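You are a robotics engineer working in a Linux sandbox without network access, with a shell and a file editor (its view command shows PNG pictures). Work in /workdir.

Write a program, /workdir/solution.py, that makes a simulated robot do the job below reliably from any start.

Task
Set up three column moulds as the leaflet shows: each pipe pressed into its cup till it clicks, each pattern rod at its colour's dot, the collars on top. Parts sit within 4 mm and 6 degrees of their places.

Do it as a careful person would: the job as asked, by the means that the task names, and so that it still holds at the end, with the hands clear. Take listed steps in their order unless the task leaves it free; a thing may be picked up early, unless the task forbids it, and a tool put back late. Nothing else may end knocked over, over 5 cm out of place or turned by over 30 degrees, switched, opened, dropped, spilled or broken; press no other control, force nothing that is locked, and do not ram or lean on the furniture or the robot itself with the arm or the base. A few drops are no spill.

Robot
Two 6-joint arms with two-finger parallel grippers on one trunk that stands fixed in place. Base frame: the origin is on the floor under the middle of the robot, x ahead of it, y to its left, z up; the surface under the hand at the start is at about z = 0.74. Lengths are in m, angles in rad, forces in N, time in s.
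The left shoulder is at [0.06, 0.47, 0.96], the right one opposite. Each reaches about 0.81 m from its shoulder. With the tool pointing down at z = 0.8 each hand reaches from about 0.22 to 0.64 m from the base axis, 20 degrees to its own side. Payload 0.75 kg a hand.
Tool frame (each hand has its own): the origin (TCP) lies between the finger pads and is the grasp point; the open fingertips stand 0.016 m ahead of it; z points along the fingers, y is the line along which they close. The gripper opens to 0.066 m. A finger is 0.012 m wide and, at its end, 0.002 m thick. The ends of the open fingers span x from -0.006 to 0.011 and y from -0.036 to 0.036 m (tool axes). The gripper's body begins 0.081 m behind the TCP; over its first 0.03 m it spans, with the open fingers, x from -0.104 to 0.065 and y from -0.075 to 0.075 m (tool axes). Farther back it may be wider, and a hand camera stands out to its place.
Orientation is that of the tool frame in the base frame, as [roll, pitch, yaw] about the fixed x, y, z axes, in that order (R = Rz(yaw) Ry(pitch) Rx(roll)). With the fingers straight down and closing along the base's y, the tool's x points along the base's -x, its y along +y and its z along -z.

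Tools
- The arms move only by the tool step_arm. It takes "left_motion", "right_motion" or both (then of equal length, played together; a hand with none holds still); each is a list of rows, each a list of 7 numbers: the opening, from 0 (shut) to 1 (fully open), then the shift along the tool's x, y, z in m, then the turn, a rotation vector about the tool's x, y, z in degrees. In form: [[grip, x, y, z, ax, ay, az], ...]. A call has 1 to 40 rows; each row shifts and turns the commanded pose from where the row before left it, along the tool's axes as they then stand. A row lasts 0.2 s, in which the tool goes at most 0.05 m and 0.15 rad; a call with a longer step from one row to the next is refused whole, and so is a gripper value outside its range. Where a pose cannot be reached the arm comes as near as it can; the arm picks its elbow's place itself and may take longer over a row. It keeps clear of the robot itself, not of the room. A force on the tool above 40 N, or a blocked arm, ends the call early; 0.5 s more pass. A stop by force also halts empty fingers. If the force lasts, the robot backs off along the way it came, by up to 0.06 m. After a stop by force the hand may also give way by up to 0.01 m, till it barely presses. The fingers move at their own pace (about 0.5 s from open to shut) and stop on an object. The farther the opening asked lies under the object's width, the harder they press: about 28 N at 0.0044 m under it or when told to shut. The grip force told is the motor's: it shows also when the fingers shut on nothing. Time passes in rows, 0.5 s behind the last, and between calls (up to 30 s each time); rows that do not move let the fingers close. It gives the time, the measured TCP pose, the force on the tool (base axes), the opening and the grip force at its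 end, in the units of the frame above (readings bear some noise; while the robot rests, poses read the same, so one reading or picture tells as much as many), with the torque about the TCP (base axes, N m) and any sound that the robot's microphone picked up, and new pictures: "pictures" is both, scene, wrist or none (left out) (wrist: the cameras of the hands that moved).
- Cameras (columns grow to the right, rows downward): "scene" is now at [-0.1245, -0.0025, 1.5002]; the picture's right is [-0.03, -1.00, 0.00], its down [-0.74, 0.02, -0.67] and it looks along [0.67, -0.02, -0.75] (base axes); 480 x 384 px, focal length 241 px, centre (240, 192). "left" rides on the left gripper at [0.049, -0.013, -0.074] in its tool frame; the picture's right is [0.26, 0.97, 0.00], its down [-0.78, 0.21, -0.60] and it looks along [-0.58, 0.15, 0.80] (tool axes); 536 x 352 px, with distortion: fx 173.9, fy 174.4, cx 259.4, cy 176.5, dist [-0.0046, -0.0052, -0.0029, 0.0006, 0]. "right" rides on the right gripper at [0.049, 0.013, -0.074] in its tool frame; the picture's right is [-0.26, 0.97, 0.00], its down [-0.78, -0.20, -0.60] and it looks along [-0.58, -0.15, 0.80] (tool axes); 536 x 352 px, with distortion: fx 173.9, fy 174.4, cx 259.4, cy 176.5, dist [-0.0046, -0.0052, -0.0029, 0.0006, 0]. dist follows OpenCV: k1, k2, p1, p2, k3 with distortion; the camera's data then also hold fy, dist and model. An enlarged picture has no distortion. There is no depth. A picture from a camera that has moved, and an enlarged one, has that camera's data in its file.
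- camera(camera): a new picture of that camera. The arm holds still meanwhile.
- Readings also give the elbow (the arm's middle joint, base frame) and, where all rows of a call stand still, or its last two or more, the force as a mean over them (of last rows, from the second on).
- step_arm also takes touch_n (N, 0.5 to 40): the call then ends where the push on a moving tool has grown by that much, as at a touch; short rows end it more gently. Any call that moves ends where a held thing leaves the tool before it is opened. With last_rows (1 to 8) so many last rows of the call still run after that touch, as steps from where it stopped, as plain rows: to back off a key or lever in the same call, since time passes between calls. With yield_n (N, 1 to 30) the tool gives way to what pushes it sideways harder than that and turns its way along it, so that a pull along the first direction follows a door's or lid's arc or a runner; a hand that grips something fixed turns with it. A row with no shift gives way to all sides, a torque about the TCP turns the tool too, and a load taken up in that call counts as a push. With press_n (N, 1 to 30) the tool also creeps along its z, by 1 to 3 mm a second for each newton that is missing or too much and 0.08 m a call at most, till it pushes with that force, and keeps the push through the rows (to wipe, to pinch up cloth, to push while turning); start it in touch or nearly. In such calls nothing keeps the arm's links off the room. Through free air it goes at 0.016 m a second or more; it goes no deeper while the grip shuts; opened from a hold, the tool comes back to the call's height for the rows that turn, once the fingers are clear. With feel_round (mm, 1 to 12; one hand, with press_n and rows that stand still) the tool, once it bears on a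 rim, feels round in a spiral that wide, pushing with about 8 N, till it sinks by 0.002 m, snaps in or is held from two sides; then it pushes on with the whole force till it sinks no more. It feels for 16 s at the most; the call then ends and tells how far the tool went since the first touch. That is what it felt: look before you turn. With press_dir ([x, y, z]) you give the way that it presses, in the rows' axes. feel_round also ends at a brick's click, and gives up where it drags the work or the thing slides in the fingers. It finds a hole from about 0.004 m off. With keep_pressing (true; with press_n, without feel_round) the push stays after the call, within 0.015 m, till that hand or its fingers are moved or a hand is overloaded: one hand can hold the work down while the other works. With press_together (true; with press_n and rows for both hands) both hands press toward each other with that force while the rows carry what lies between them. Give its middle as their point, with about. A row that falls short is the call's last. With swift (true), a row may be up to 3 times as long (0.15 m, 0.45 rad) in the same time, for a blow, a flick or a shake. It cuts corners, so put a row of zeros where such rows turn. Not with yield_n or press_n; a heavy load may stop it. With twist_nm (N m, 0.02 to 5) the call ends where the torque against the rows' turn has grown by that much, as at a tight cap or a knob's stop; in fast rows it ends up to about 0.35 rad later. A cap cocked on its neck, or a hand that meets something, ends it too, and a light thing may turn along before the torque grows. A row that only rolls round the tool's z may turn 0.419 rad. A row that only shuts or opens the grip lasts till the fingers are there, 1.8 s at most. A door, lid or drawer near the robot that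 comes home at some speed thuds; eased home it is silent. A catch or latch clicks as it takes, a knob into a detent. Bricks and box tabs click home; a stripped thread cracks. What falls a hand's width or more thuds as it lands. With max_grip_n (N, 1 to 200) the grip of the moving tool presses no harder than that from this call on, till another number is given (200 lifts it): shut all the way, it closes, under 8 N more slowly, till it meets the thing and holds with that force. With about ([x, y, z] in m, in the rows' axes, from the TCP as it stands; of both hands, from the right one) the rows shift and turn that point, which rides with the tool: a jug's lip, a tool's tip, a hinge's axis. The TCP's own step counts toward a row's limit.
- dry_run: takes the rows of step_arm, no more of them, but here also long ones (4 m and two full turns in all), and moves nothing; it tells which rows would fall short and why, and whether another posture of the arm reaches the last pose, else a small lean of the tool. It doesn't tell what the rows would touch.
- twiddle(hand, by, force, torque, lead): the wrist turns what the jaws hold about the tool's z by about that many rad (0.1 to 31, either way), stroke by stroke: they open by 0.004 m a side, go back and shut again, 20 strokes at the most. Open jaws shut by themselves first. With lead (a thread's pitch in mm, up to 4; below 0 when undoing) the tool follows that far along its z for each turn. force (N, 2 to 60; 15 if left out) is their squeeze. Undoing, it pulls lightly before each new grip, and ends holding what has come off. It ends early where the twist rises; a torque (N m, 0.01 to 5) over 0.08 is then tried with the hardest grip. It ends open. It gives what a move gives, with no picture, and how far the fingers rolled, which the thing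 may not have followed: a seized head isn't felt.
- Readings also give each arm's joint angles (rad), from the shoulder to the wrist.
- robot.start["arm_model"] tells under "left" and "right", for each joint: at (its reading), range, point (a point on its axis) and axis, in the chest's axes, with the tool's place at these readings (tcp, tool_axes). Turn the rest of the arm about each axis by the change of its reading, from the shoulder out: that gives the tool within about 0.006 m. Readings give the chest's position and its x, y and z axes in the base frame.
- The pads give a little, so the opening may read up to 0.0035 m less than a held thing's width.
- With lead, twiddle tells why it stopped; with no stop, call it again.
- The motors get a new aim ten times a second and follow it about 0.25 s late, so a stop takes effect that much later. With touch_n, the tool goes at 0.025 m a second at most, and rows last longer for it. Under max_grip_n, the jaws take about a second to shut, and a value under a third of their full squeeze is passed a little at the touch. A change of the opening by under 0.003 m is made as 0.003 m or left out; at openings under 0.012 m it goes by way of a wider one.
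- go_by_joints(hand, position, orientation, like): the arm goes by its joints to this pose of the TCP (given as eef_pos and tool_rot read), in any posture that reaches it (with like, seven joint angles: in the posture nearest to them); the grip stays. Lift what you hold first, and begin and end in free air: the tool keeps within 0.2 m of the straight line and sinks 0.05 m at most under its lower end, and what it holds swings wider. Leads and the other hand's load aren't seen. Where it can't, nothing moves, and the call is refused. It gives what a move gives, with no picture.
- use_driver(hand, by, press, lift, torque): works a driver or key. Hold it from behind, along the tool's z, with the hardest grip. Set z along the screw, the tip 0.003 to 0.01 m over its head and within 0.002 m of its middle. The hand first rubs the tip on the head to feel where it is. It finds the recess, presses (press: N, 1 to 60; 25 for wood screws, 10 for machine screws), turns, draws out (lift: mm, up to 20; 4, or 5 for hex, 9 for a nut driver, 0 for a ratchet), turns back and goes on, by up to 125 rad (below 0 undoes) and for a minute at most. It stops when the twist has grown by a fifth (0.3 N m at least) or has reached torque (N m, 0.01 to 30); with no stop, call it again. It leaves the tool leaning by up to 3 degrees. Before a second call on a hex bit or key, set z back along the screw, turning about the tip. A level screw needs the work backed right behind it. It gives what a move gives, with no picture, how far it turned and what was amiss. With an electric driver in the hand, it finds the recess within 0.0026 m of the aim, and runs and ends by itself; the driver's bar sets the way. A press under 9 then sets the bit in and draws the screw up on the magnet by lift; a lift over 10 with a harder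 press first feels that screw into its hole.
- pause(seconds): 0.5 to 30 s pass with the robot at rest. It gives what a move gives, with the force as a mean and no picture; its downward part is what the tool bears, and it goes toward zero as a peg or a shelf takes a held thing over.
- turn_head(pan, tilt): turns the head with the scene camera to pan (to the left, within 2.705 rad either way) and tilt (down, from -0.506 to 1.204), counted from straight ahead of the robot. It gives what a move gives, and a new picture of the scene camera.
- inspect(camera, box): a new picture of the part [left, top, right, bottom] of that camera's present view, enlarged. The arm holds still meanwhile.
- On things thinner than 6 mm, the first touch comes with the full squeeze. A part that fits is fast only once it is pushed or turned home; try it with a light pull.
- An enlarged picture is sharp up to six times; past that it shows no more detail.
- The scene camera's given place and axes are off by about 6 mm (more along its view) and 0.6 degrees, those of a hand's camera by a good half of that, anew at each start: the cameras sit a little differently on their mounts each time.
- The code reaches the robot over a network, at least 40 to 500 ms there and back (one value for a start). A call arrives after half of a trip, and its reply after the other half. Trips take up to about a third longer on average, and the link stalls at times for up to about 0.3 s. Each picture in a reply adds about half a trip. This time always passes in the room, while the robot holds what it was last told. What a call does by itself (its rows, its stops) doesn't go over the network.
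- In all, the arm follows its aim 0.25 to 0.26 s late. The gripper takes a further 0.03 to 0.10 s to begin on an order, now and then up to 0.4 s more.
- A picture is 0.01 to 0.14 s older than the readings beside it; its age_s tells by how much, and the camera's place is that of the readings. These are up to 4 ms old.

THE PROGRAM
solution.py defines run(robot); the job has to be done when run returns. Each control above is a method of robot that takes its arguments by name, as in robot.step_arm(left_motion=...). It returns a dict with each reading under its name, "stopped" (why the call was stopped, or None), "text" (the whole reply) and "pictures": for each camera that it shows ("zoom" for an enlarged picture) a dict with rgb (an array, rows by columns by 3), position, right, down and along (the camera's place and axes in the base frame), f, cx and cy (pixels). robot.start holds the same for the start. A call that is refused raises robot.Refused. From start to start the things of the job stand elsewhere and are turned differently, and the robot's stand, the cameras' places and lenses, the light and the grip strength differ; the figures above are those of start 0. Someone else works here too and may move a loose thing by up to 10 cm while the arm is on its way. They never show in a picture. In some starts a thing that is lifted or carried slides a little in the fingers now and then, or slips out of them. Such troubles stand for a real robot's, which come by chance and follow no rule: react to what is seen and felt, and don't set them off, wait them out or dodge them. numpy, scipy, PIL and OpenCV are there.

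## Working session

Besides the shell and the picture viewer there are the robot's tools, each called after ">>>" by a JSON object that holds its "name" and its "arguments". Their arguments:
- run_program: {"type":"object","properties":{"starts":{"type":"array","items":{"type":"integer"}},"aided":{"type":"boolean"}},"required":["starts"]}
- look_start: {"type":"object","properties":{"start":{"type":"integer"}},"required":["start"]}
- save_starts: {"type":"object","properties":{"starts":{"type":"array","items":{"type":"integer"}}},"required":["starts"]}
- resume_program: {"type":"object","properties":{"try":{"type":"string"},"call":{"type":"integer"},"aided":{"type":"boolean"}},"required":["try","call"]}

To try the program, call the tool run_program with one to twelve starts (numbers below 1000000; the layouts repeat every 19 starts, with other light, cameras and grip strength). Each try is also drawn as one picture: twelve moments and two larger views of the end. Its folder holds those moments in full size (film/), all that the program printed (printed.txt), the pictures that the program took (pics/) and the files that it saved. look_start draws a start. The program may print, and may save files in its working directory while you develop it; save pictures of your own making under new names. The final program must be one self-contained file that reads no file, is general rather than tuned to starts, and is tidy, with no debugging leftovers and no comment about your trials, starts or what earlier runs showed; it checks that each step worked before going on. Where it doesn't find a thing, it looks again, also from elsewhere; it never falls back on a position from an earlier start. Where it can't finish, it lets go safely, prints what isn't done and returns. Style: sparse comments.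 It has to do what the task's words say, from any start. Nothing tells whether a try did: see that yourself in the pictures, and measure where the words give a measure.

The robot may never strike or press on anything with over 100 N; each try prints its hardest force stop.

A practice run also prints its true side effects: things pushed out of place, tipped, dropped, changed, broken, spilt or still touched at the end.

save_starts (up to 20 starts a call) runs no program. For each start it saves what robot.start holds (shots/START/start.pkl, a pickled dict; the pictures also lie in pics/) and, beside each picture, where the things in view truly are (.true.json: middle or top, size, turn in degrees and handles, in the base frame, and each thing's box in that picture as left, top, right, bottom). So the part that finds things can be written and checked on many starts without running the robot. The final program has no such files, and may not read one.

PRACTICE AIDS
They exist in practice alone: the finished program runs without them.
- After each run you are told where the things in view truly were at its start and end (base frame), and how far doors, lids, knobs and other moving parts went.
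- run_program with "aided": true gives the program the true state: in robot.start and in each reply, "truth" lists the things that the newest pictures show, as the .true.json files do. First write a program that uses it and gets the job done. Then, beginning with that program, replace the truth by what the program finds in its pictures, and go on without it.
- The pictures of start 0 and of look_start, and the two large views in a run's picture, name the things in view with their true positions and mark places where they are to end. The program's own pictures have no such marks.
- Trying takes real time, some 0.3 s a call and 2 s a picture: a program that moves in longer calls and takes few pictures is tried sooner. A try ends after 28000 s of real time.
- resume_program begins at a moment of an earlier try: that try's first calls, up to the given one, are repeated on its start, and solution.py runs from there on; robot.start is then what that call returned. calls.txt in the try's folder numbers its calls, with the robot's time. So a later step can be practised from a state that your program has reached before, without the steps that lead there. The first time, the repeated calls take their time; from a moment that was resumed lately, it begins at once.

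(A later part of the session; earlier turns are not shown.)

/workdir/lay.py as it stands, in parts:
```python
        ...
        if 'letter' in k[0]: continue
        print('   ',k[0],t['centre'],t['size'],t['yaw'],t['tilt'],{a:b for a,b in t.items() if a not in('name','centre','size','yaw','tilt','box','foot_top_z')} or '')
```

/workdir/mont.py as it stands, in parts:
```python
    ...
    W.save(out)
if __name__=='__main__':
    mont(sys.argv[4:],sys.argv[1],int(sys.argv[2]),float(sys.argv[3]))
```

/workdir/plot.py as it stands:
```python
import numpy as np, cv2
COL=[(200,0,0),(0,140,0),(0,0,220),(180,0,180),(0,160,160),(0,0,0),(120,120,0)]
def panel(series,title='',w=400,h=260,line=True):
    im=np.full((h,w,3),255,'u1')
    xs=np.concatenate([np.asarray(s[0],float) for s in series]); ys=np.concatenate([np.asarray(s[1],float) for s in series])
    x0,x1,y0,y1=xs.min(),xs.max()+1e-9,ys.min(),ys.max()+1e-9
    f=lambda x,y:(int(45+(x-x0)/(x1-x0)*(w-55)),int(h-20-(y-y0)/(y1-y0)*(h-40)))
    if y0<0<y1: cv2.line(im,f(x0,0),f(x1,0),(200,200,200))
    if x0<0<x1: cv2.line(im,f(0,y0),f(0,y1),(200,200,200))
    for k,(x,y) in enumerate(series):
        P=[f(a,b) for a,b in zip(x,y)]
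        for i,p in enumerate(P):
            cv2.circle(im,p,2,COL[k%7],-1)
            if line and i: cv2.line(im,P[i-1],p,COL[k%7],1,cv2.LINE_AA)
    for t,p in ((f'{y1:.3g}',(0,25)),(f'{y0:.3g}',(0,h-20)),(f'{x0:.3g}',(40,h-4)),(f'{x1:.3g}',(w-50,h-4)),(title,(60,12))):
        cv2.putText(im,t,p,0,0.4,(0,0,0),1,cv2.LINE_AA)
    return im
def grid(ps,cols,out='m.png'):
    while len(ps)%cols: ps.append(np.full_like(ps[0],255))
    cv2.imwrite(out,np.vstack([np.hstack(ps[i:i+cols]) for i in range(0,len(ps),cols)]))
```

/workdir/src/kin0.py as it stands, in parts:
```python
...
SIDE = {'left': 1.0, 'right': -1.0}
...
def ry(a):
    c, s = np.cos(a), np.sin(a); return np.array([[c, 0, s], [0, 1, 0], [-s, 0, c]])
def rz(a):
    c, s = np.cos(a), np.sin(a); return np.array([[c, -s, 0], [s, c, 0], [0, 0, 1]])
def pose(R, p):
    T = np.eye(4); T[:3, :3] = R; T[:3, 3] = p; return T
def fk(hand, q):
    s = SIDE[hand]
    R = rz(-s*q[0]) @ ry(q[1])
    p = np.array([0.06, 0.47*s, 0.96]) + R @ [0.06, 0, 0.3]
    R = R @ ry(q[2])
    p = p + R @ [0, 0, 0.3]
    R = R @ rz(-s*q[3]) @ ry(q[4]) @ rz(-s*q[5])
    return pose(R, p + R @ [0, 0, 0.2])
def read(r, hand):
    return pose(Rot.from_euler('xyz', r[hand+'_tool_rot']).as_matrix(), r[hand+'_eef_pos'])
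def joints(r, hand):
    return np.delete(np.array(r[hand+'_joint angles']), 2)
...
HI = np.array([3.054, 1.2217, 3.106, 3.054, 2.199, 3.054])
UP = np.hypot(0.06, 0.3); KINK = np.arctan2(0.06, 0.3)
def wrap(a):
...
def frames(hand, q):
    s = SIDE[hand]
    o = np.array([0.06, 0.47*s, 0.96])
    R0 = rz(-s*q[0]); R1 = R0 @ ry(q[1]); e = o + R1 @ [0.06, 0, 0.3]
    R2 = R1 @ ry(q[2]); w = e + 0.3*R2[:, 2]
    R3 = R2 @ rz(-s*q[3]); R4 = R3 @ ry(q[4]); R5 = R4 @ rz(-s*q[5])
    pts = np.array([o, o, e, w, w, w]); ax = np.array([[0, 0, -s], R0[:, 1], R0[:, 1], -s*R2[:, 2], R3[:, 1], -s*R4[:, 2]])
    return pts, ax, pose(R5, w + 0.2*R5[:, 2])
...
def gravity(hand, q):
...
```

View /workdir/m.png

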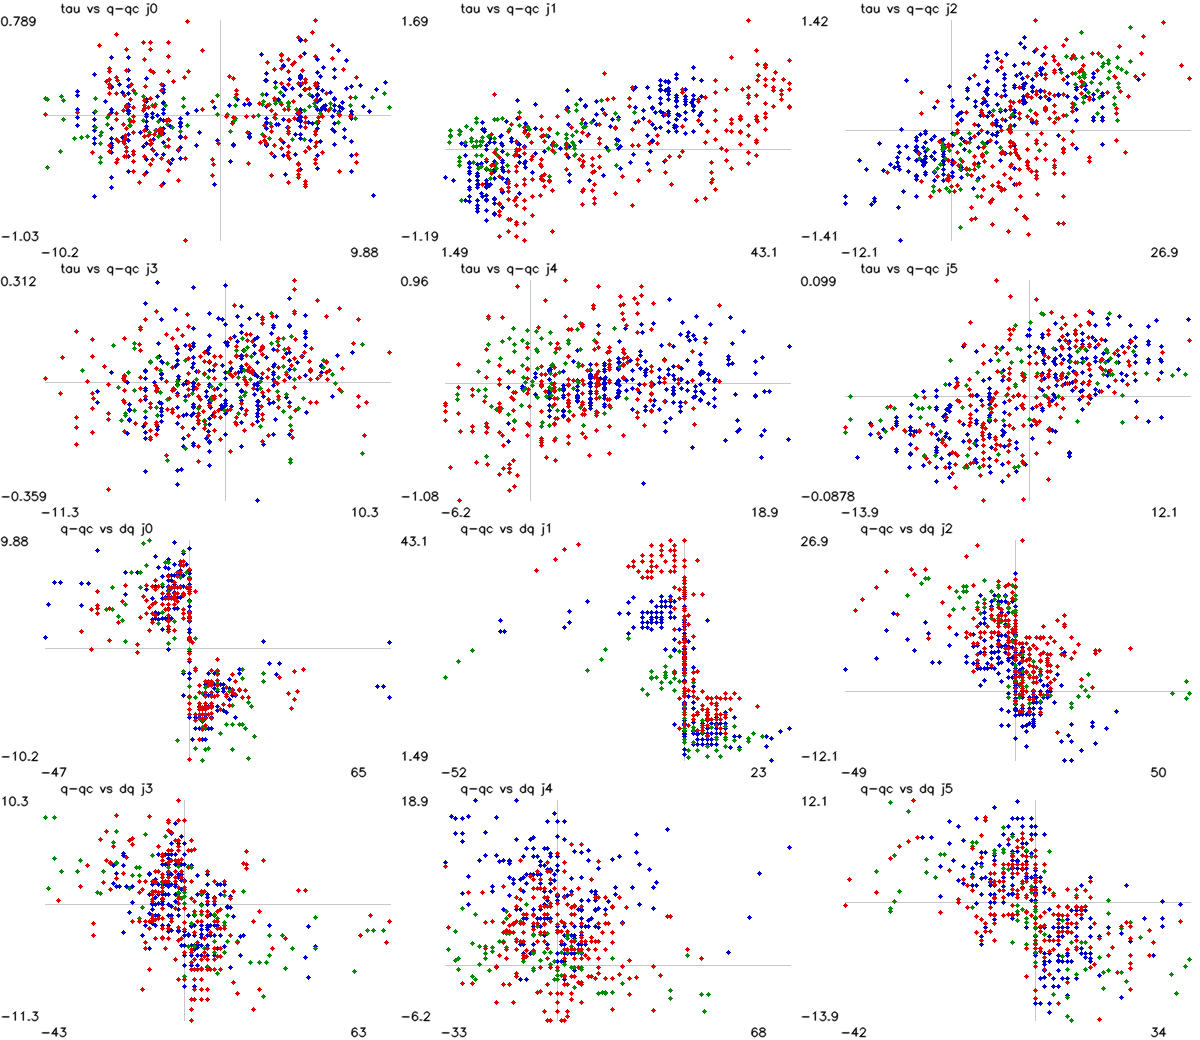

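```bash
cd /workdir; cat > t.py <<'E'
import sys; sys.path.insert(0,'src')
from kin0 import *
from plot import *
from scipy.optimize import least_squares
np.set_printoptions(precision=5,suppress=True,linewidth=150)
Ls=[pickle.load(open(f'runs/005_start{s}/log.pkl','rb')) for s in (1,2)]
R=[(h,r) for L in Ls for _,_,r in L[::3] for h in SIDE]+[(h,r) for h,r,_ in pickle.load(open('runs/004_start0/log.pkl','rb')) if h in SIDE]
def fk2(hand,q,a):
    s = SIDE[hand]
    R = rz(-s*q[0]) @ ry(q[1])
    p = np.array([0.06, 0.47*s, a[4]]) + R @ [a[0], 0, a[1]]
    R = R @ ry(q[2])
    p = p + R @ [0, 0, a[2]]
    R = R @ rz(-s*q[3]) @ ry(q[4]) @ rz(-s*q[5])
    return p + R @ [a[5], 0, a[3]]
f=lambda a:np.concatenate([fk2(h,joints(r,h),a)-r[h+'_eef_pos'] for h,r in R])
s=least_squares(f,[0.06,0.3,0.3,0.2,0.96,0]); print(s.x,s.fun.std())
ps=[]
for j in range(6):
    S=[]
    for L in Ls:
        for h in SIDE:
            rows=L[30:90]
            qc=np.array([x[1][h] for x in rows]); qm=np.array([joints(x[2],h) for x in rows])
            S.append((np.arange(len(rows)),(qm-qc)[:,j]*1000))
    S.append((np.arange(len(rows)),np.clip(-np.diff(qc[:,j],prepend=qc[0,j])*300,-12,12)))
    ps.append(panel(S,f'joint {j} q-qc mrad',w=700))
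grid(ps,2)
E
python3 t.py
```

```text
[ 0.0596   0.29998  0.29991  0.19981  0.96004 -0.00012] 0.00029740199273697534
```

View /workdir/m.png

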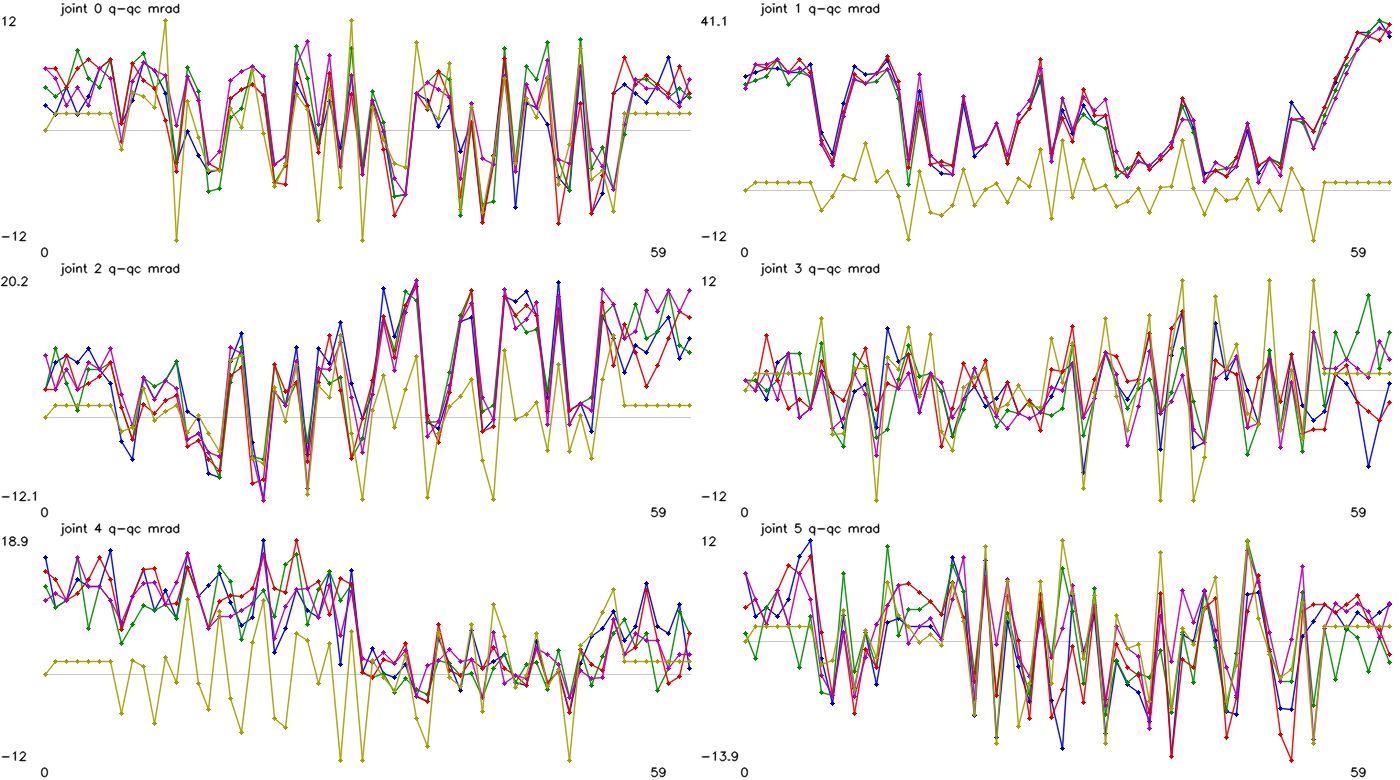

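```bash
cd /workdir
cat > t.py <<'E'
import json,numpy as np,cv2
p=json.load(open('runs/003_start0/pics/009_zoom.json')); im=cv2.imread('runs/003_start0/pics/009_zoom.png')
xs=np.arange(0.60,0.42,-0.00025); ys=np.arange(0.05,-0.30,-0.00025)
X,Y=np.meshgrid(xs,ys,indexing='ij')
P=np.stack([X,Y,np.full_like(X,0.756)],-1)-p['position']
z=P@p['along']; u=p['cx']+p['f']*(P@p['right'])/z; v=p['cy']+p['f']*(P@p['down'])/z
o=cv2.remap(im,u.astype('f4'),v.astype('f4'),cv2.INTER_CUBIC)
cv2.imwrite('m.png',o)
import pickle
from PIL import Image
W=Image.new('RGB',(4*400,4*200))
for k,s in enumerate([0,1,2,3,4,5,6,7]):
    d=pickle.load(open(f'shots/{s}/start.pkl','rb'))
    for j,h in enumerate(['left','right']):
        W.paste(Image.fromarray(d['pictures'][h]['rgb']).crop((165,100,365,200)).resize((400,200),Image.BICUBIC),((k%4)*400,(k//4+2*j)*200))
W.save('m2.png')
E
python3 t.py
```

```text
(no output)
```

View /workdir/m.png

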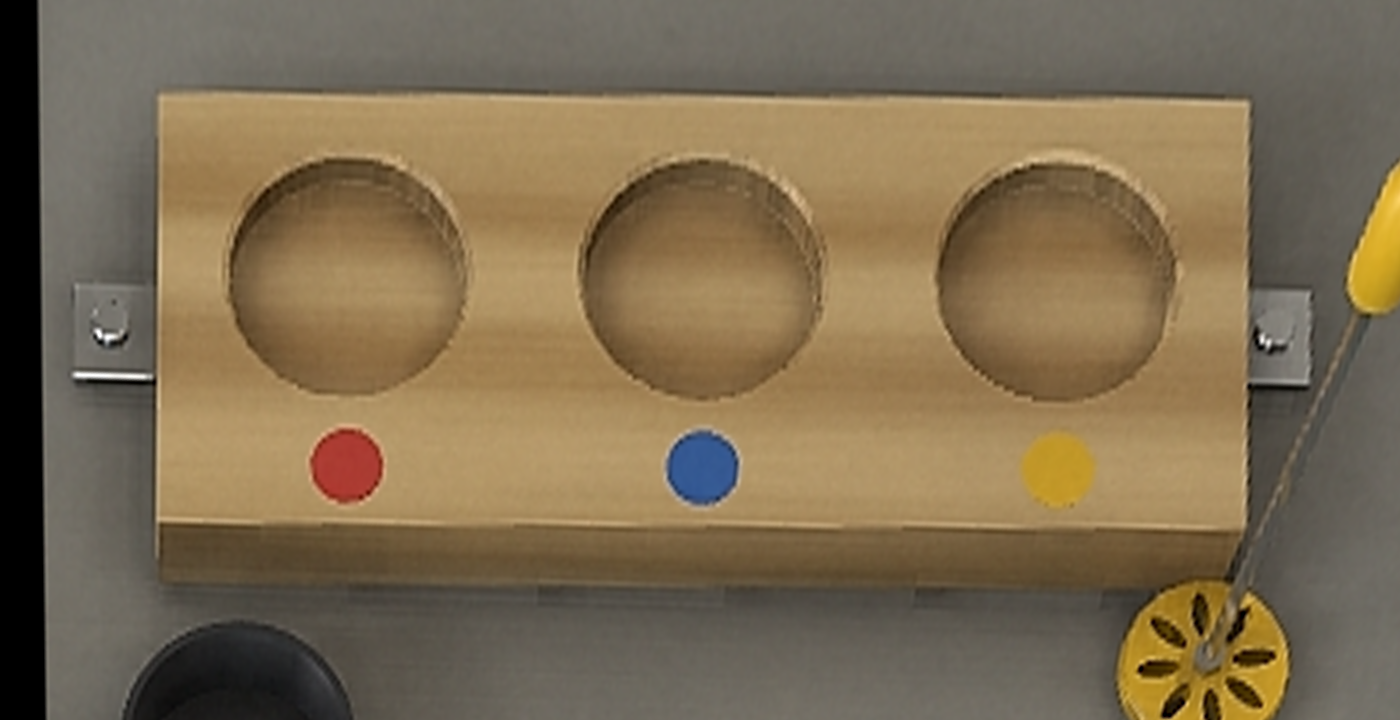

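View /workdir/m2.png

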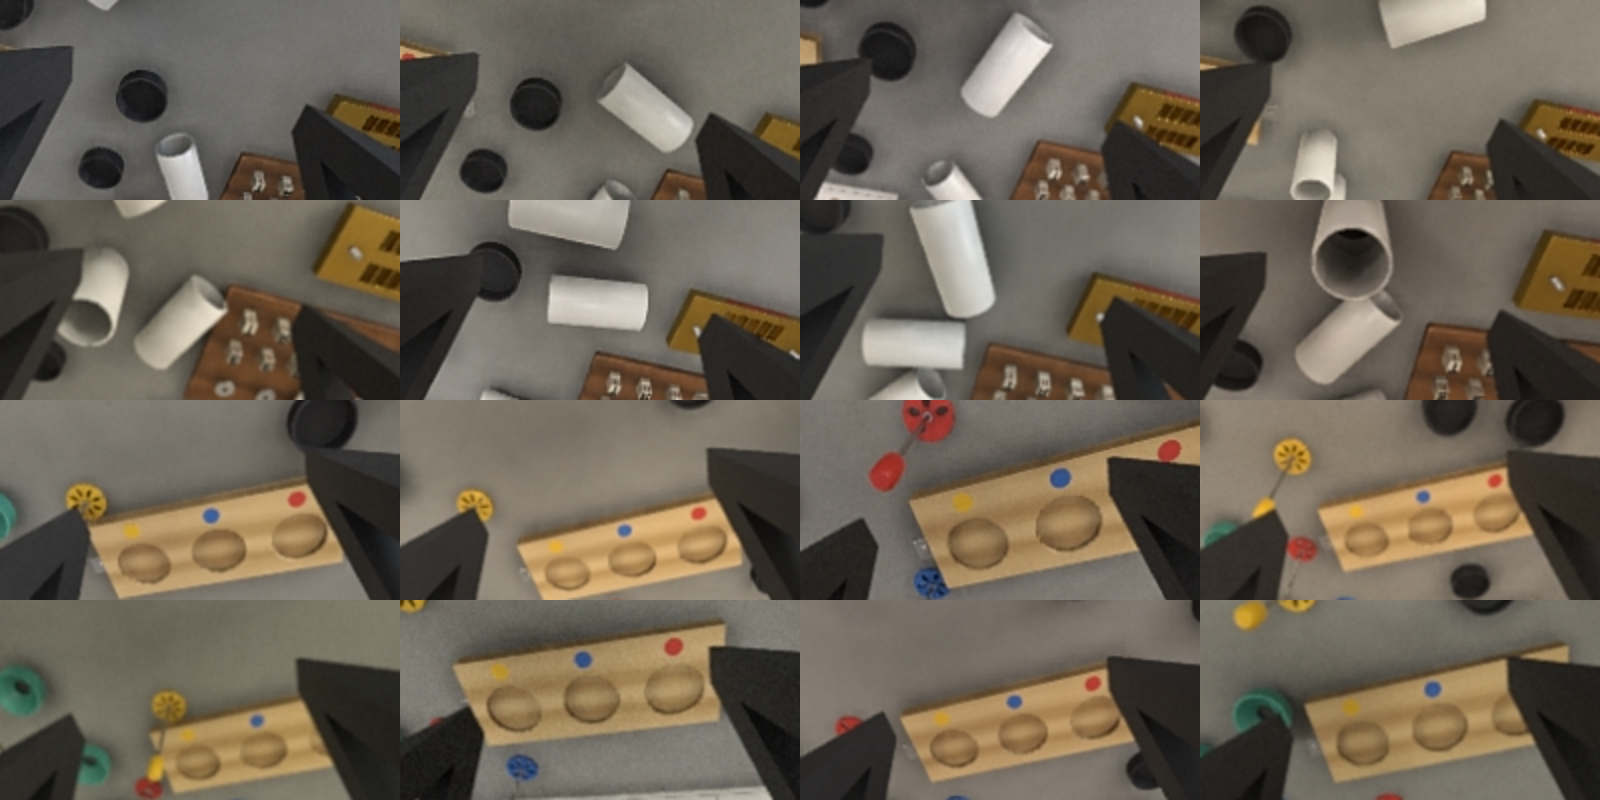

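```bash
cd /workdir; sed -i 's/R1 @ \[0.06, 0, 0.3\]/R1 @ [0.0596, 0, 0.3]/; s/R @ \[0.06, 0, 0.3\]/R @ [0.0596, 0, 0.3]/; s/UP = np.hypot(0.06, 0.3); KINK = np.arctan2(0.06, 0.3)/UP = np.hypot(0.0596, 0.3); KINK = np.arctan2(0.0596, 0.3)/' src/kin0.py
cat > src/vis0.py <<'E'
import cv2
TABLE=0.74
DIM=dict(bl=0.272,bw=0.107,bh=0.016,pitch=0.089,rec_x=0.009,rec_r=0.031,dot_x=-0.039,dot_r=0.009,
 cup_r=0.029,cup_h=0.022,cup_ri=0.0255,pipe_r=0.025,pipe_ri=0.0225,pipe_h=0.1,col_r=0.029,col_h=0.028,hole_r=0.009,hole_z=0.010,
 disk_r=0.021,disk_h=0.004,knob_r=0.006,knob_z=0.115,rod_h=0.14)
TINT={'dark':(-.58,-.58,-.58),'white':(.58,.58,.58),'teal':(-.81,.5,.31),'wood':(.71,0,-.71),'red':(.81,-.41,-.41),
      'blue':(-.62,-.15,.77),'yellow':(.5,.3,-.81),'any':(0,0,0)}
class View:
    def __init__(s,pic):
        s.rgb=pic['rgb'].astype('f4'); s.f=np.array([pic['f'],pic.get('fy',pic['f'])]); s.c=np.array([pic['cx'],pic['cy']])-0.5
        s.dist=np.array(pic.get('dist',np.zeros(5)))
        R=np.array([pic['right'],pic['down'],pic['along']]).T
        s.told=pose(Rot.from_matrix(R).as_matrix(),pic['position']); s.T=s.told.copy()
        s.size=np.array(s.rgb.shape[1::-1]); s.mask=None
    def pix(s,Xc):
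        x=Xc[...,:2]/np.maximum(Xc[...,2:],1e-4)
        if s.dist.any():
            k1,k2,p1,p2,_=s.dist; r2=np.minimum((x*x).sum(-1,keepdims=True),4.0); xy=2*x[...,:1]*x[...,1:]
            x=x*(1+k1*r2+k2*r2*r2)+np.concatenate([p1*xy+p2*(r2+2*x[...,:1]**2),p2*xy+p1*(r2+2*x[...,1:]**2)],-1)
        return x*s.f+s.c
    def project(s,X):
        return s.pix((X-s.T[:3,3])@s.T[:3,:3])
    def sample(s,u,im=None):
        sh=u.shape[:-1]; u=u.reshape(sh[0],-1,2).astype('f4')
        return cv2.remap(s.rgb if im is None else im,u,None,cv2.INTER_CUBIC,borderMode=cv2.BORDER_REPLICATE).reshape(*sh,-1)
def ring(r,z,n,c=(0,0)):
    a=(np.arange(n)+0.5)*2*np.pi/n; e=np.c_[np.cos(a),np.sin(a),0*a]
    return e*r+[c[0],c[1],z],np.c_[-e[:,1],e[:,0],0*a],e
def line(a,b,n):
    a,b=np.array(a,float),np.array(b,float)
    return a+(b-a)*((np.arange(n)+0.5)/n)[:,None],np.tile((b-a)/np.linalg.norm(b-a),(n,1))
def cylinder(eye,r,z0,z1,tint,n,ends=(True,True),inner=False):
    out=[]; mid=[0,0,(z0+z1)/2]
    for z,cap,use in ((z0,eye[2]<z0,ends[0]),(z1,eye[2]>z1,ends[1])):
        if not use: continue
        P,T,e=ring(r,z,n); front=e@eye>r
        out.append((P,T,mid,tint,front!=cap))
        if inner: out.append((P,T,mid,'any',front&cap))
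    d=np.hypot(*eye[:2]); m=max(2,int(n*(z1-z0)/(6.3*r)))
    for sg in (1,-1):
        a=np.arctan2(eye[1],eye[0])+sg*np.arccos(min(1,r/d)); p=[r*np.cos(a),r*np.sin(a)]
        out.append((*line([*p,z0],[*p,z1],m),mid,tint,np.full(m,d>r)))
    return out
def curves(kind,eye,D=DIM):
    if kind=='cup':
        return cylinder(eye,D['cup_r'],0,D['cup_h'],'dark',60)
    if kind=='pipe':
        out=cylinder(eye,D['pipe_r'],0,D['pipe_h'],'white',48)
        for z,cap in ((0,eye[2]<0),(D['pipe_h'],eye[2]>D['pipe_h'])):
            out.append((*ring(D['pipe_ri'],z,36)[:2],[0,0,z],'dark',np.full(36,cap)))
        return out
    if kind=='collar':
        return cylinder(eye,D['col_r'],0,D['col_h'],'teal',60)+[(*ring(D['hole_r'],D['hole_z'],20)[:2],[0,0,D['hole_z']],'dark',np.ones(20,bool))]
    if kind=='board':
        x,y,h=D['bw']/2,D['bl']/2,D['bh']; C=[(x,y),(-x,y),(-x,-y),(x,-y)]; out=[]
        for k in range(4):
            a,b=C[k],C[(k+1)%4]; n=20 if k%2==0 else 48; m=np.add(a,b)/2
            front=(eye[:2]-m)@m>0
            out.append((*line([*a,h],[*b,h],n),[0,0,h/2],'wood',np.full(n,not front)))
            out.append((*line([*a,h],[*b,h],n),[0,0,h/2],'white',np.full(n,front)))
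            out.append((*line([*a,0],[*b,0],n),[0,0,h/2],'wood',np.full(n,front)))
        for k,t in enumerate(('red','blue','yellow')):
            c=(D['dot_x'],(1-k)*D['pitch'])
            out.append((*ring(D['dot_r'],h,24,c)[:2],[*c,h],t,np.ones(24,bool)))
            c=(D['rec_x'],(1-k)*D['pitch'])
            out.append((*ring(D['rec_r'],h,40,c)[:2],[*c,h],'dark',np.ones(40,bool)))
        return out
    return cylinder(eye,D['disk_r'],0,D['disk_h'],kind,40)+cylinder(eye,D['knob_r'],D['knob_z']+0.004,D['rod_h']-0.004,kind,16,(False,False))
def gather(kind,eye,D=DIM):
    C=curves(kind,eye,D)
    P=np.vstack([c[0] for c in C]); T=np.vstack([c[1] for c in C])
    ref=np.vstack([np.tile(c[2],(len(c[0]),1)) for c in C]); tint=np.vstack([np.tile(TINT[c[3]],(len(c[0]),1)) for c in C])
    idx=np.concatenate([np.full(len(c[0]),i) for i,c in enumerate(C)])
    return P,T,ref,tint,np.concatenate([c[4] for c in C]),idx
def search(view,u,n,tint,R):
    k=np.arange(-R-1.5,R+1.51,0.5); t=n[:,::-1]*[1,-1]
    S=view.sample(u[:,None,None]+k[None,:,None,None]*n[:,None,None]+np.array([-1,0,1])[None,None,:,None]*t[:,None,None]).mean(2)
    G=S[:,:-2]-S[:,2:]; k=k[1:-1]
    g=np.where(tint.any(1)[:,None],np.einsum('nkc,nc->nk',G,tint),np.linalg.norm(G,axis=2))
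    peak=(g[:,1:-1]>=g[:,:-2])&(g[:,1:-1]>g[:,2:])
    i=np.argmax(np.where(peak,g[:,1:-1]*np.exp(-0.5*(k[1:-1]/(R+0.5))**2),-1),1)+1; j=np.arange(len(u))
    a,b,c=g[j,i-1],g[j,i],g[j,i+1]
    return k[i]+0.25*(a-c)/np.minimum(a-2*b+c,-1e-6),np.where(peak[j,i-1],b,0)
E
cat > cal.py <<'E'
exec(open('src/kin0.py').read()+open('src/vis0.py').read())
import sys
np.set_printoptions(precision=2,suppress=True,linewidth=170)
def tw(T,d):
    return pose(Rot.from_rotvec(d[3:]).as_matrix()@T[:3,:3],T[:3,3]+d[:3])
KIND={'end cup':'cup','mould pipe':'pipe','pouring collar':'collar','red pattern rod':'red','blue pattern rod':'blue','yellow pattern rod':'yellow'}
def truth_objs(tr):
    O=[]
    for t in tr:
        if t['name'] not in KIND: continue
        k=KIND[t['name']]; c=np.array(t['centre'])
        if t['tilt']>45:
            R=rz(np.radians(t['yaw']+90))@ry(np.pi/2); O.append([k,pose(R,c-R[:,2]*0.05),True])
        else: O.append([k,pose(np.eye(3),[c[0],c[1],t['foot_top_z'][0]]),False])
    return O
def finger_mask(view,hand):
    L=np.array([(0,250),(40,215),(130,190),(205,150),(215,168),(185,325),(150,352),(0,352)],float)
    R=np.array([(314,120),(536,125),(536,352),(440,352),(375,260),(314,142)],float)
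    m=np.zeros((352,536),'u1')
    for P in (L,R):
        if hand=='left': P=P.copy(); P[:,0]=519-P[:,0]; P[P[:,0]<-5,0]=0; P[P[:,0]>515,0]=536; P[:,1]+=2
        cv2.fillPoly(m,[P.astype('i4')],1)
    m=cv2.dilate(m,np.ones((17,17),'u1'))
    g=np.stack(np.meshgrid(np.arange(view.size[0]),np.arange(view.size[1])),-1)
    u=((g-view.c)/view.f*[173.9,174.4]+[259,176]).astype('f4') if not view.dist.any() else g.astype('f4')
    return cv2.remap(m,u,None,cv2.INTER_NEAREST)
def edges(view,kind,T,D=DIM):
    eye=(view.T[:3,3]-T[:3,3])@T[:3,:3]
    P,Tn,ref,tint,ok,idx=gather(kind,eye,D)
    W=lambda A:A@T[:3,:3].T+T[:3,3]
    X=W(P); u=view.project(X); t=view.project(W(P+1e-4*Tn))-u; t/=np.linalg.norm(t,axis=1,keepdims=True)+1e-12
    n=t[:,::-1]*[1,-1]; m=np.cross(P-eye,Tn); m/=np.linalg.norm(m,axis=1,keepdims=True); m*=np.sign(((P-ref)*m).sum(1))[:,None]
    n*=np.sign(((view.project(W(P+1e-4*m))-u)*n).sum(1))[:,None]
    Xc=(X-view.T[:3,3])@view.T[:3,:3]
    ok=ok&(Xc[:,2]>0.02)&(u>4).all(1)&(u<view.size-5).all(1)&((Xc[:,:2]**2).sum(1)<3*Xc[:,2]**2)
    if view.mask is not None:
        ui=np.clip(u,0,view.size-1).astype(int); ok&=view.mask[ui[:,1],ui[:,0]]==0
    return u,n,tint,ok,idx
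def coarse(view,O,span=24,rolls=(-4,-2,0,2,4)):
    E=[edges(view,k,T) for k,T,_ in O]
    u,n,tint=[np.vstack([e[i][e[3]] for e in E]) for i in range(3)]
    if len(u)<20: return
    z=view.f[0]/174 if view.f[0]<600 else 1
    im=cv2.GaussianBlur(view.rgb,(0,0),1.5*z); gx=cv2.Sobel(im,-1,1,0)/8*z; gy=cv2.Sobel(im,-1,0,1)/8*z
    x=np.c_[(u-view.c)/view.f,np.ones(len(u))]
    s=np.radians(np.arange(-6,6.1,0.6))
    G=np.array([(a,b,np.radians(c)) for a in s for b in s for c in rolls])
    Rm=Rot.from_rotvec(G).as_matrix(); y=np.einsum('gji,nj->gni',Rm,x); U=y[...,:2]/y[...,2:]*view.f+view.c
    g=-(view.sample(U,gx)*n[:,:1]+view.sample(U,gy)*n[:,1:]); sc=np.clip((g*tint).sum(-1),0,6).sum(1)
    view.T[:3,:3]=view.T[:3,:3]@Rm[np.argmax(sc)]
def draw(view,O,D=DIM,k=2):
    im=cv2.resize(view.rgb.astype('u1')[...,::-1],None,fx=k,fy=k,interpolation=cv2.INTER_CUBIC)
    for kind,T,_ in O:
        u,n,tint,ok,idx=edges(view,kind,T,D)
        for p in u[ok]: cv2.circle(im,tuple(((p+0.5)*k*16-8).astype(int)),12,(255,0,255),-1,cv2.LINE_AA,4)
    return im
def fit_cam(view,O,Rs=(8,5,3,2,2),D=DIM):
    for R in Rs:
        M=[]
        for kind,T,_ in O:
            u,n,tint,ok,idx=edges(view,kind,T,D)
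            if ok.sum()<3: continue
            d,st=search(view,u[ok],n[ok],tint[ok],R); g=st>6
            eye=(view.T[:3,3]-T[:3,3])@T[:3,:3]; X=gather(kind,eye,D)[0][ok]@T[:3,:3].T+T[:3,3]
            M.append((X[g],n[ok][g],(u[ok]+d[:,None]*n[ok])[g]))
        X,n,um=[np.vstack(a) for a in zip(*M)]
        for it in range(4):
            T0=view.T; f=lambda d:((view.pix((X-tw(T0,d)[:3,3])@tw(T0,d)[:3,:3])-um)*n).sum(1)
            r=f(np.zeros(6)); J=np.array([(f(1e-5*e)-r)/1e-5 for e in np.eye(6)]).T
            w=1/(1+(r/(R/4))**2); H=J.T@(J*w[:,None])+np.diag([1e3]*3+[1e2]*3)
            view.T=tw(T0,-np.linalg.solve(H,J.T@(w*r)))
    return len(r),np.median(np.abs(r)),H
if __name__=='__main__':
    L=pickle.load(open('runs/004_start0/log.pkl','rb'))
    O=truth_objs(L[0][1]['truth'])
    V=[]
    from PIL import Image
    for k in (9,10,11):
        p=json.load(open(f'runs/003_start0/pics/{k:03d}_zoom.json')); p['rgb']=np.array(Image.open(f'runs/003_start0/pics/{k:03d}_zoom.png').convert('RGB')); v=View(p); v.tag='scene'; V.append(v)
    for v in V:
        if v is not V[0]: v.T=V[0].T.copy()
        else:
            G=[]
        coarse(v,O,rolls=(0,))
    ims=[draw(v,O+[['board',pose(np.eye(3),[0.523,-0.126,0.74]),0]],k=1.5) for v in V]
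    cv2.imwrite('m.png',np.hstack(ims))
    for v in V: print(np.degrees(Rot.from_matrix(v.T[:3,:3]@v.told[:3,:3].T).as_rotvec()))
E
python3 cal.py
```

```text
[0.47 0.59 0.4 ]
[0.02 0.6  0.  ]
[0.02 0.6  0.  ]
```

View /workdir/m.png

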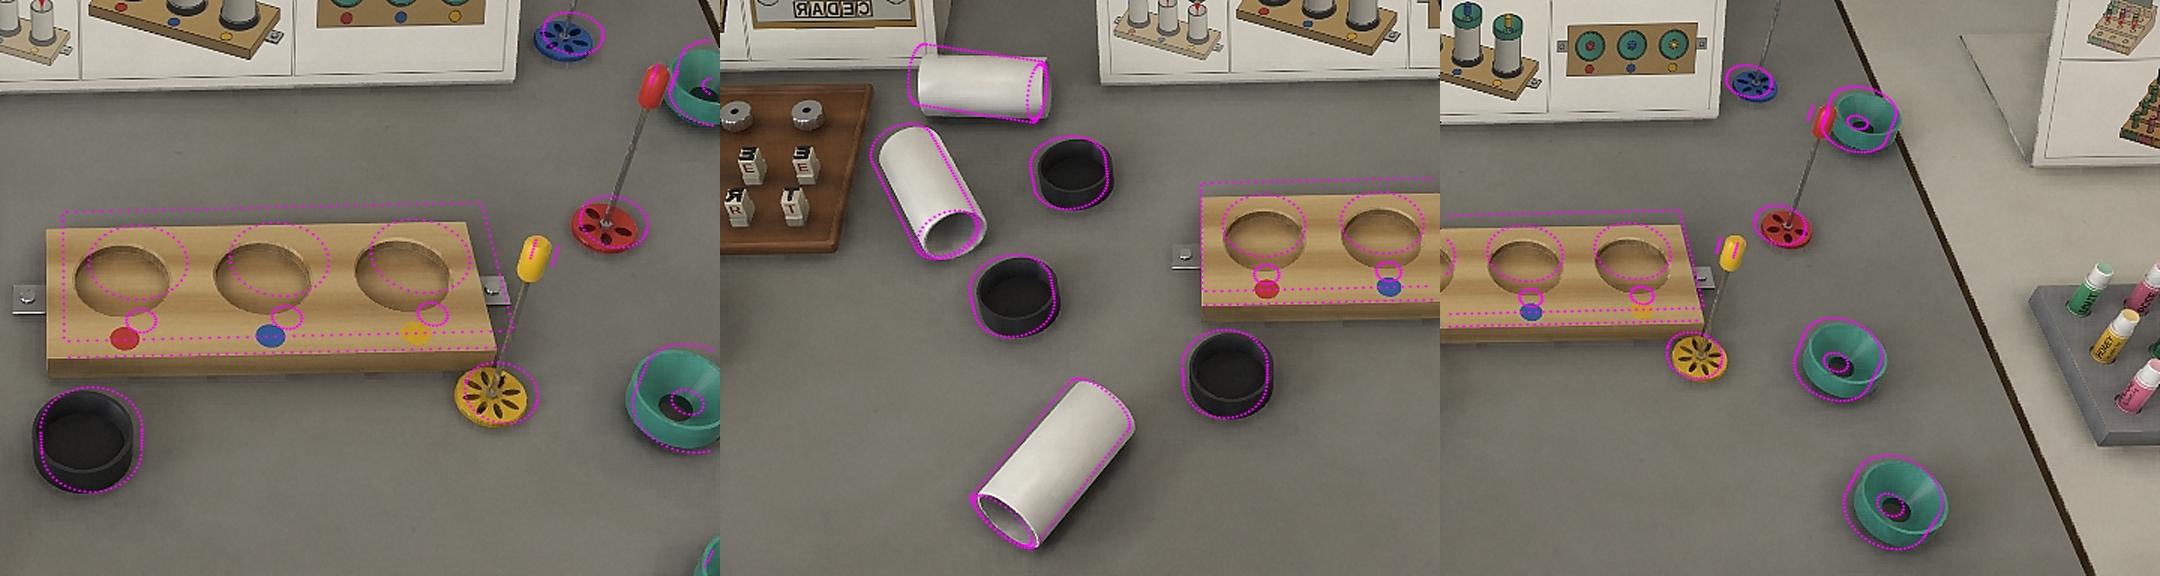

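```bash
cd /workdir; cat > ba.py <<'E'
exec(open('cal.py').read().split("if __name__")[0])
from PIL import Image
def ba(V,O,D,names,Rs,fixobj=None):
    cams=sorted({v.key for v in V},key=str); ci={k:6*i for i,k in enumerate(cams)}; n0=6*len(cams); n1=n0+3*len(O); N=n1+len(names)
    O0=[o[1].copy() for o in O] if fixobj is None else fixobj
    for R in Rs:
        H=np.zeros((N,N)); b=np.zeros(N); allr=[]
        for v in V:
            v.stat=[]
            for oi,(kind,T,lying) in enumerate(O):
                u,n,tint,ok,idx=edges(v,kind,T,D)
                if ok.sum()<8: continue
                d,st=search(v,u[ok],n[ok],tint[ok],R); g=st>6
                sel=np.where(ok)[0][g]; r=-d[g]
                if len(sel)<8: continue
                eye=(v.T[:3,3]-T[:3,3])@T[:3,:3]; P=gather(kind,eye,D)[0]; X=P[sel]@T[:3,:3].T+T[:3,3]
                gw=np.stack([((v.project(X+1e-5*e)-u[sel])*n[sel]).sum(1)/1e-5 for e in np.eye(3)],1)
                J=np.zeros((len(sel),N))
                J[:,ci[v.key]:ci[v.key]+6]=-np.c_[gw,np.cross(X-v.T[:3,3],gw)]
                J[:,n0+3*oi:n0+3*oi+2]=gw[:,:2]
                c=T[:3,3]+(T[:3,2]*0.05 if lying else 0)
                if lying or kind=='board': J[:,n0+3*oi+2]=np.cross(X-c,gw)[:,2]
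                for k,nm in enumerate(names):
                    D2=dict(D); D2[nm]+=1e-7; P2=gather(kind,eye,D2)[0]
                    if P2.shape==P.shape: J[:,n1+k]=(((P2-P)[sel]@T[:3,:3].T)*gw).sum(1)/1e-7
                w=1/(1+(r/max(R/5,0.3))**2)**2/0.3**2
                H+=J.T@(J*w[:,None]); b+=J.T@(w*r); allr.append(r); v.stat.append((kind,len(r),np.median(np.abs(r)),np.median(r)))
        for k in ci.values(): H[k:k+6,k:k+6]+=np.diag([1e4]*3+[1e3]*3)
        for oi,(kind,T,lying) in enumerate(O):
            k=n0+3*oi; s=1/0.00004**2 if kind!='board' and not lying else 1e3
            H[k:k+3,k:k+3]+=np.diag([s,s,10]); b[k:k+2]+=s*(T[:2,3]-O0[oi][:2,3])
        H[n1:,n1:]+=np.eye(len(names))*1e6
        x=-np.linalg.solve(H,b)
        for v in V: v.T=tw(v.T,x[ci[v.key]:ci[v.key]+6])
        for oi,o in enumerate(O):
            d=x[n0+3*oi:n0+3*oi+3]; T=o[1]; c=T[:3,3]+(T[:3,2]*0.05 if o[2] else 0); Rz=rz(d[2])
            o[1]=pose(Rz@T[:3,:3],c+Rz@(T[:3,3]-c)+[d[0],d[1],0])
        for k,nm in enumerate(names): D[nm]+=x[n1+k]
    r=np.concatenate(allr); print('n',len(r),'med',np.median(np.abs(r)))
    C=np.linalg.inv(H)
    for v in V: v.sig=np.sqrt(np.diag(C)[ci[v.key]:ci[v.key]+6])
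if __name__=='__main__':
    L=pickle.load(open('runs/004_start0/log.pkl','rb'))
    O=truth_objs(L[0][1]['truth'])
    for o in O:
        if o[2] and o[1][0,3]>0.65: R=rz(np.pi/2)@ry(np.pi/2); o[1]=pose(R,np.array([0.686,0.191,0.765])-0.05*R[:,2])
    V=[]
    for k in (9,10,11):
        p=json.load(open(f'runs/003_start0/pics/{k:03d}_zoom.json')); p['rgb']=np.array(Image.open(f'runs/003_start0/pics/{k:03d}_zoom.png').convert('RGB')); v=View(p); v.tag=v.key='scene'; V.append(v)
        v.T[:3,:3]=Rot.from_rotvec(np.radians([0.2,0.6,0.2])).as_matrix()@v.T[:3,:3]
    D=dict(DIM); ba(V,O,D,[],[10,8,6,4,3,3])
    print((V[0].T-V[0].told)[:3,3]*1e3,np.degrees(Rot.from_matrix(V[0].T[:3,:3]@V[0].told[:3,:3].T).as_rotvec()))
    O.append(['board',pose(np.eye(3),[0.508,-0.124,0.74]),0])
    ba(V,O,D,['bl','bw','bh','pitch','rec_x','dot_x','dot_r','rec_r'],[12,8,6,4,3,3,2,2]); print(O[-1][1][:3,3]*1e3,O[-1][1][1,0])
    for i,(tag,r,rd) in enumerate(L):
        if tag in SIDE: v=View(r['pictures'][tag]); v.key=i; v.rd=r; v.hand=tag
        elif tag in('zoomleft','zoomright'): v=View(r['pictures']['zoom']); v.key=V[-1].key; v.hand=tag[4:]; v.rd=rd; v.T=V[-1].T.copy()
        else: continue
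        v.tag=tag; v.mask=finger_mask(v,v.hand)
        if tag in SIDE: coarse(v,O); fit_cam(v,O,D=D)
        V.append(v)
    ba(V,O,D,[k for k in D if k not in('cup_ri','knob_z','rod_h')],[4,3,3,2,2,2,2])
    print({k:round(float(v)*1e3,2) for k,v in D.items()}); print(O[-1][1][:3,3]*1e3,O[-1][1][1,0])
    for v in V:
        print(v.tag,v.key,(v.T-v.told)[:3,3]*1e3,np.degrees(Rot.from_matrix(v.T[:3,:3]@v.told[:3,:3].T).as_rotvec()),'sig',(v.sig[:3].max()*1e3).round(2),np.degrees(v.sig[3:].max()).round(2),sum(s[1] for s in v.stat),np.median([s[2] for s in v.stat]).round(2))
    pickle.dump(([(v.hand,v.tag,v.T,v.told,{k:a for k,a in v.rd.items() if k!='pictures'},v.sig) for v in V[3:]],O,D),open('ba0.pkl','wb'))
    ims=[draw(v,O,D,1.5) for v in [V[i] for i in (3,8,10,11,12,19)]]
    cv2.imwrite('m.png',np.vstack([np.hstack([i[:522,:800] for i in ims[k:k+2]]) for k in (0,2,4)]))
E
time python3 ba.py
```

```text
n 1373 med 0.313618125597156
[-3.63  2.06 -0.72] [-0.03  0.28  0.31]
n 2225 med 0.150216569189682
[ 509.14 -119.74  740.  ] 0.00016556156896930832
n 17345 med 0.1575307136749213
{'bl': 270.07, 'bw': 106.26, 'bh': 18.74, 'pitch': 87.95, 'rec_x': 7.79, 'rec_r': 29.72, 'dot_x': -38.8, 'dot_r': 8.74, 'cup_r': 28.73, 'cup_h': 20.85, 'cup_ri': 25.5, 'pipe_r': 24.89, 'pipe_ri': 21.79, 'pipe_h': 98.89, 'col_r': 28.86, 'col_h': 27.08, 'hole_r': 9.76, 'hole_z': 8.96, 'disk_r': 20.74, 'disk_h': 3.71, 'knob_r': 6.83, 'knob_z': 115.0, 'rod_h': 140.0}
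[ 508.93 -119.77  740.  ] 0.0009834285689948687
scene scene [-4.43  3.51 -3.08] [-0.13  0.18  0.28] sig 0.2 0.01 686 0.17
scene scene [-4.43  3.51 -3.08] [-0.13  0.18  0.28] sig 0.2 0.01 881 0.16
scene scene [-4.43  3.51 -3.08] [-0.13  0.18  0.28] sig 0.2 0.01 630 0.13
right 1 [ 1.5  -2.54 -0.18] [0.41 0.17 1.45] sig 0.13 0.02 804 0.17
right 2 [-0.34 -2.69 -0.79] [0.2  0.01 1.46] sig 0.17 0.03 693 0.15
right 3 [ 1.54 -1.46 -1.3 ] [0.44 0.1  1.47] sig 0.2 0.04 854 0.21
right 4 [ 0.9   2.17 -1.53] [0.11 0.5  1.44] sig 0.19 0.04 650 0.18
right 6 [ 1.5  -2.27 -0.58] [ 0.   -0.1   1.37] sig 0.11 0.02 720 0.2
right 8 [ 0.56 -1.99 -0.84] [-0.02 -0.33  1.36] sig 0.11 0.03 464 0.16
right 9 [ 0.63 -1.01 -0.86] [-0.44 -0.51  1.13] sig 0.19 0.04 304 0.12
right 10 [ 0.89 -1.58 -1.8 ] [-0.26 -0.66  1.2 ] sig 0.1 0.03 302 0.2
right 12 [ 0.85 -1.9  -1.16] [ 0.03 -0.16  1.45] sig 0.06 0.02 277 0.19
zoomright 12 [ 0.85 -1.9  -1.16] [ 0.03 -0.16  1.44] sig 0.06 0.02 125 0.44
right 14 [-0.81 -2.27 -1.49] [-0.07 -0.19  1.38] sig 0.11 0.05 274 0.34
right 15 [ 0.36 -1.46 -1.17] [-0.28 -0.5   1.26] sig 0.31 0.06 386 0.16
right 16 [ 1.71 -1.68  0.35] [0.43 0.22 1.44] sig 0.14 0.02 924 0.16
right 17 [ 1.11 -2.42 -1.29] [ 0.44 -0.01  1.44] sig 0.22 0.04 919 0.15
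zoomright 17 [ 1.11 -2.42 -1.29] [ 0.44 -0.01  1.44] sig 0.22 0.04 221 0.13
right 19 [ 1.05 -2.19 -1.42] [ 0.33 -0.08  1.39] sig 0.21 0.03 494 0.13
right 20 [ 1.38 -1.97 -1.44] [ 0.23 -0.06  1.39] sig 0.1 0.02 436 0.16
zoomright 20 [ 1.38 -1.97 -1.44] [ 0.24 -0.06  1.38] sig 0.1 0.02 68 0.15
right 22 [ 0.96 -2.68 -0.7 ] [0.36 0.02 1.38] sig 0.36 0.05 522 0.13
right 23 [ 1.67 -2.87 -0.26] [0.41 0.19 1.45] sig 0.13 0.02 806 0.15
left 24 [-1.72 -5.01 -4.49] [ 0.41 -2.61  0.1 ] sig 0.41 0.08 430 0.14
left 25 [-2.71 -4.72 -6.14] [ 0.65 -2.75  0.21] sig 0.23 0.05 751 0.12
left 26 [-2.97 -3.86 -1.21] [-0.03 -1.78  0.15] sig 0.29 0.05 674 0.2
left 27 [-3.45 -6.25 -3.58] [-0.02 -2.62  0.05] sig 0.12 0.03 651 0.18
left 28 [-3.92 -6.76 -2.17] [-0.34 -2.33 -0.21] sig 0.11 0.04 480 0.23
left 29 [-2.49 -4.54 -5.59] [ 0.34 -2.76 -0.31] sig 0.14 0.05 222 0.1
left 30 [-2.15 -4.44 -5.13] [ 0.32 -2.64 -0.45] sig 0.1 0.04 197 0.11
zoomleft 30 [-2.15 -4.44 -5.13] [ 0.31 -2.65 -0.45] sig 0.1 0.04 75 0.62
left 32 [-3.02 -4.68 -5.26] [-0.39 -2.59 -0.49] sig 0.1 0.02 880 0.15
zoomleft 32 [-3.02 -4.68 -5.26] [-0.39 -2.59 -0.49] sig 0.1 0.02 126 0.27
left 34 [-1.59 -4.75 -4.5 ] [ 0.36 -2.58  0.07] sig 0.39 0.08 419 0.12
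real	0m33.397s
user	0m51.004s
sys	0m2.438s
```

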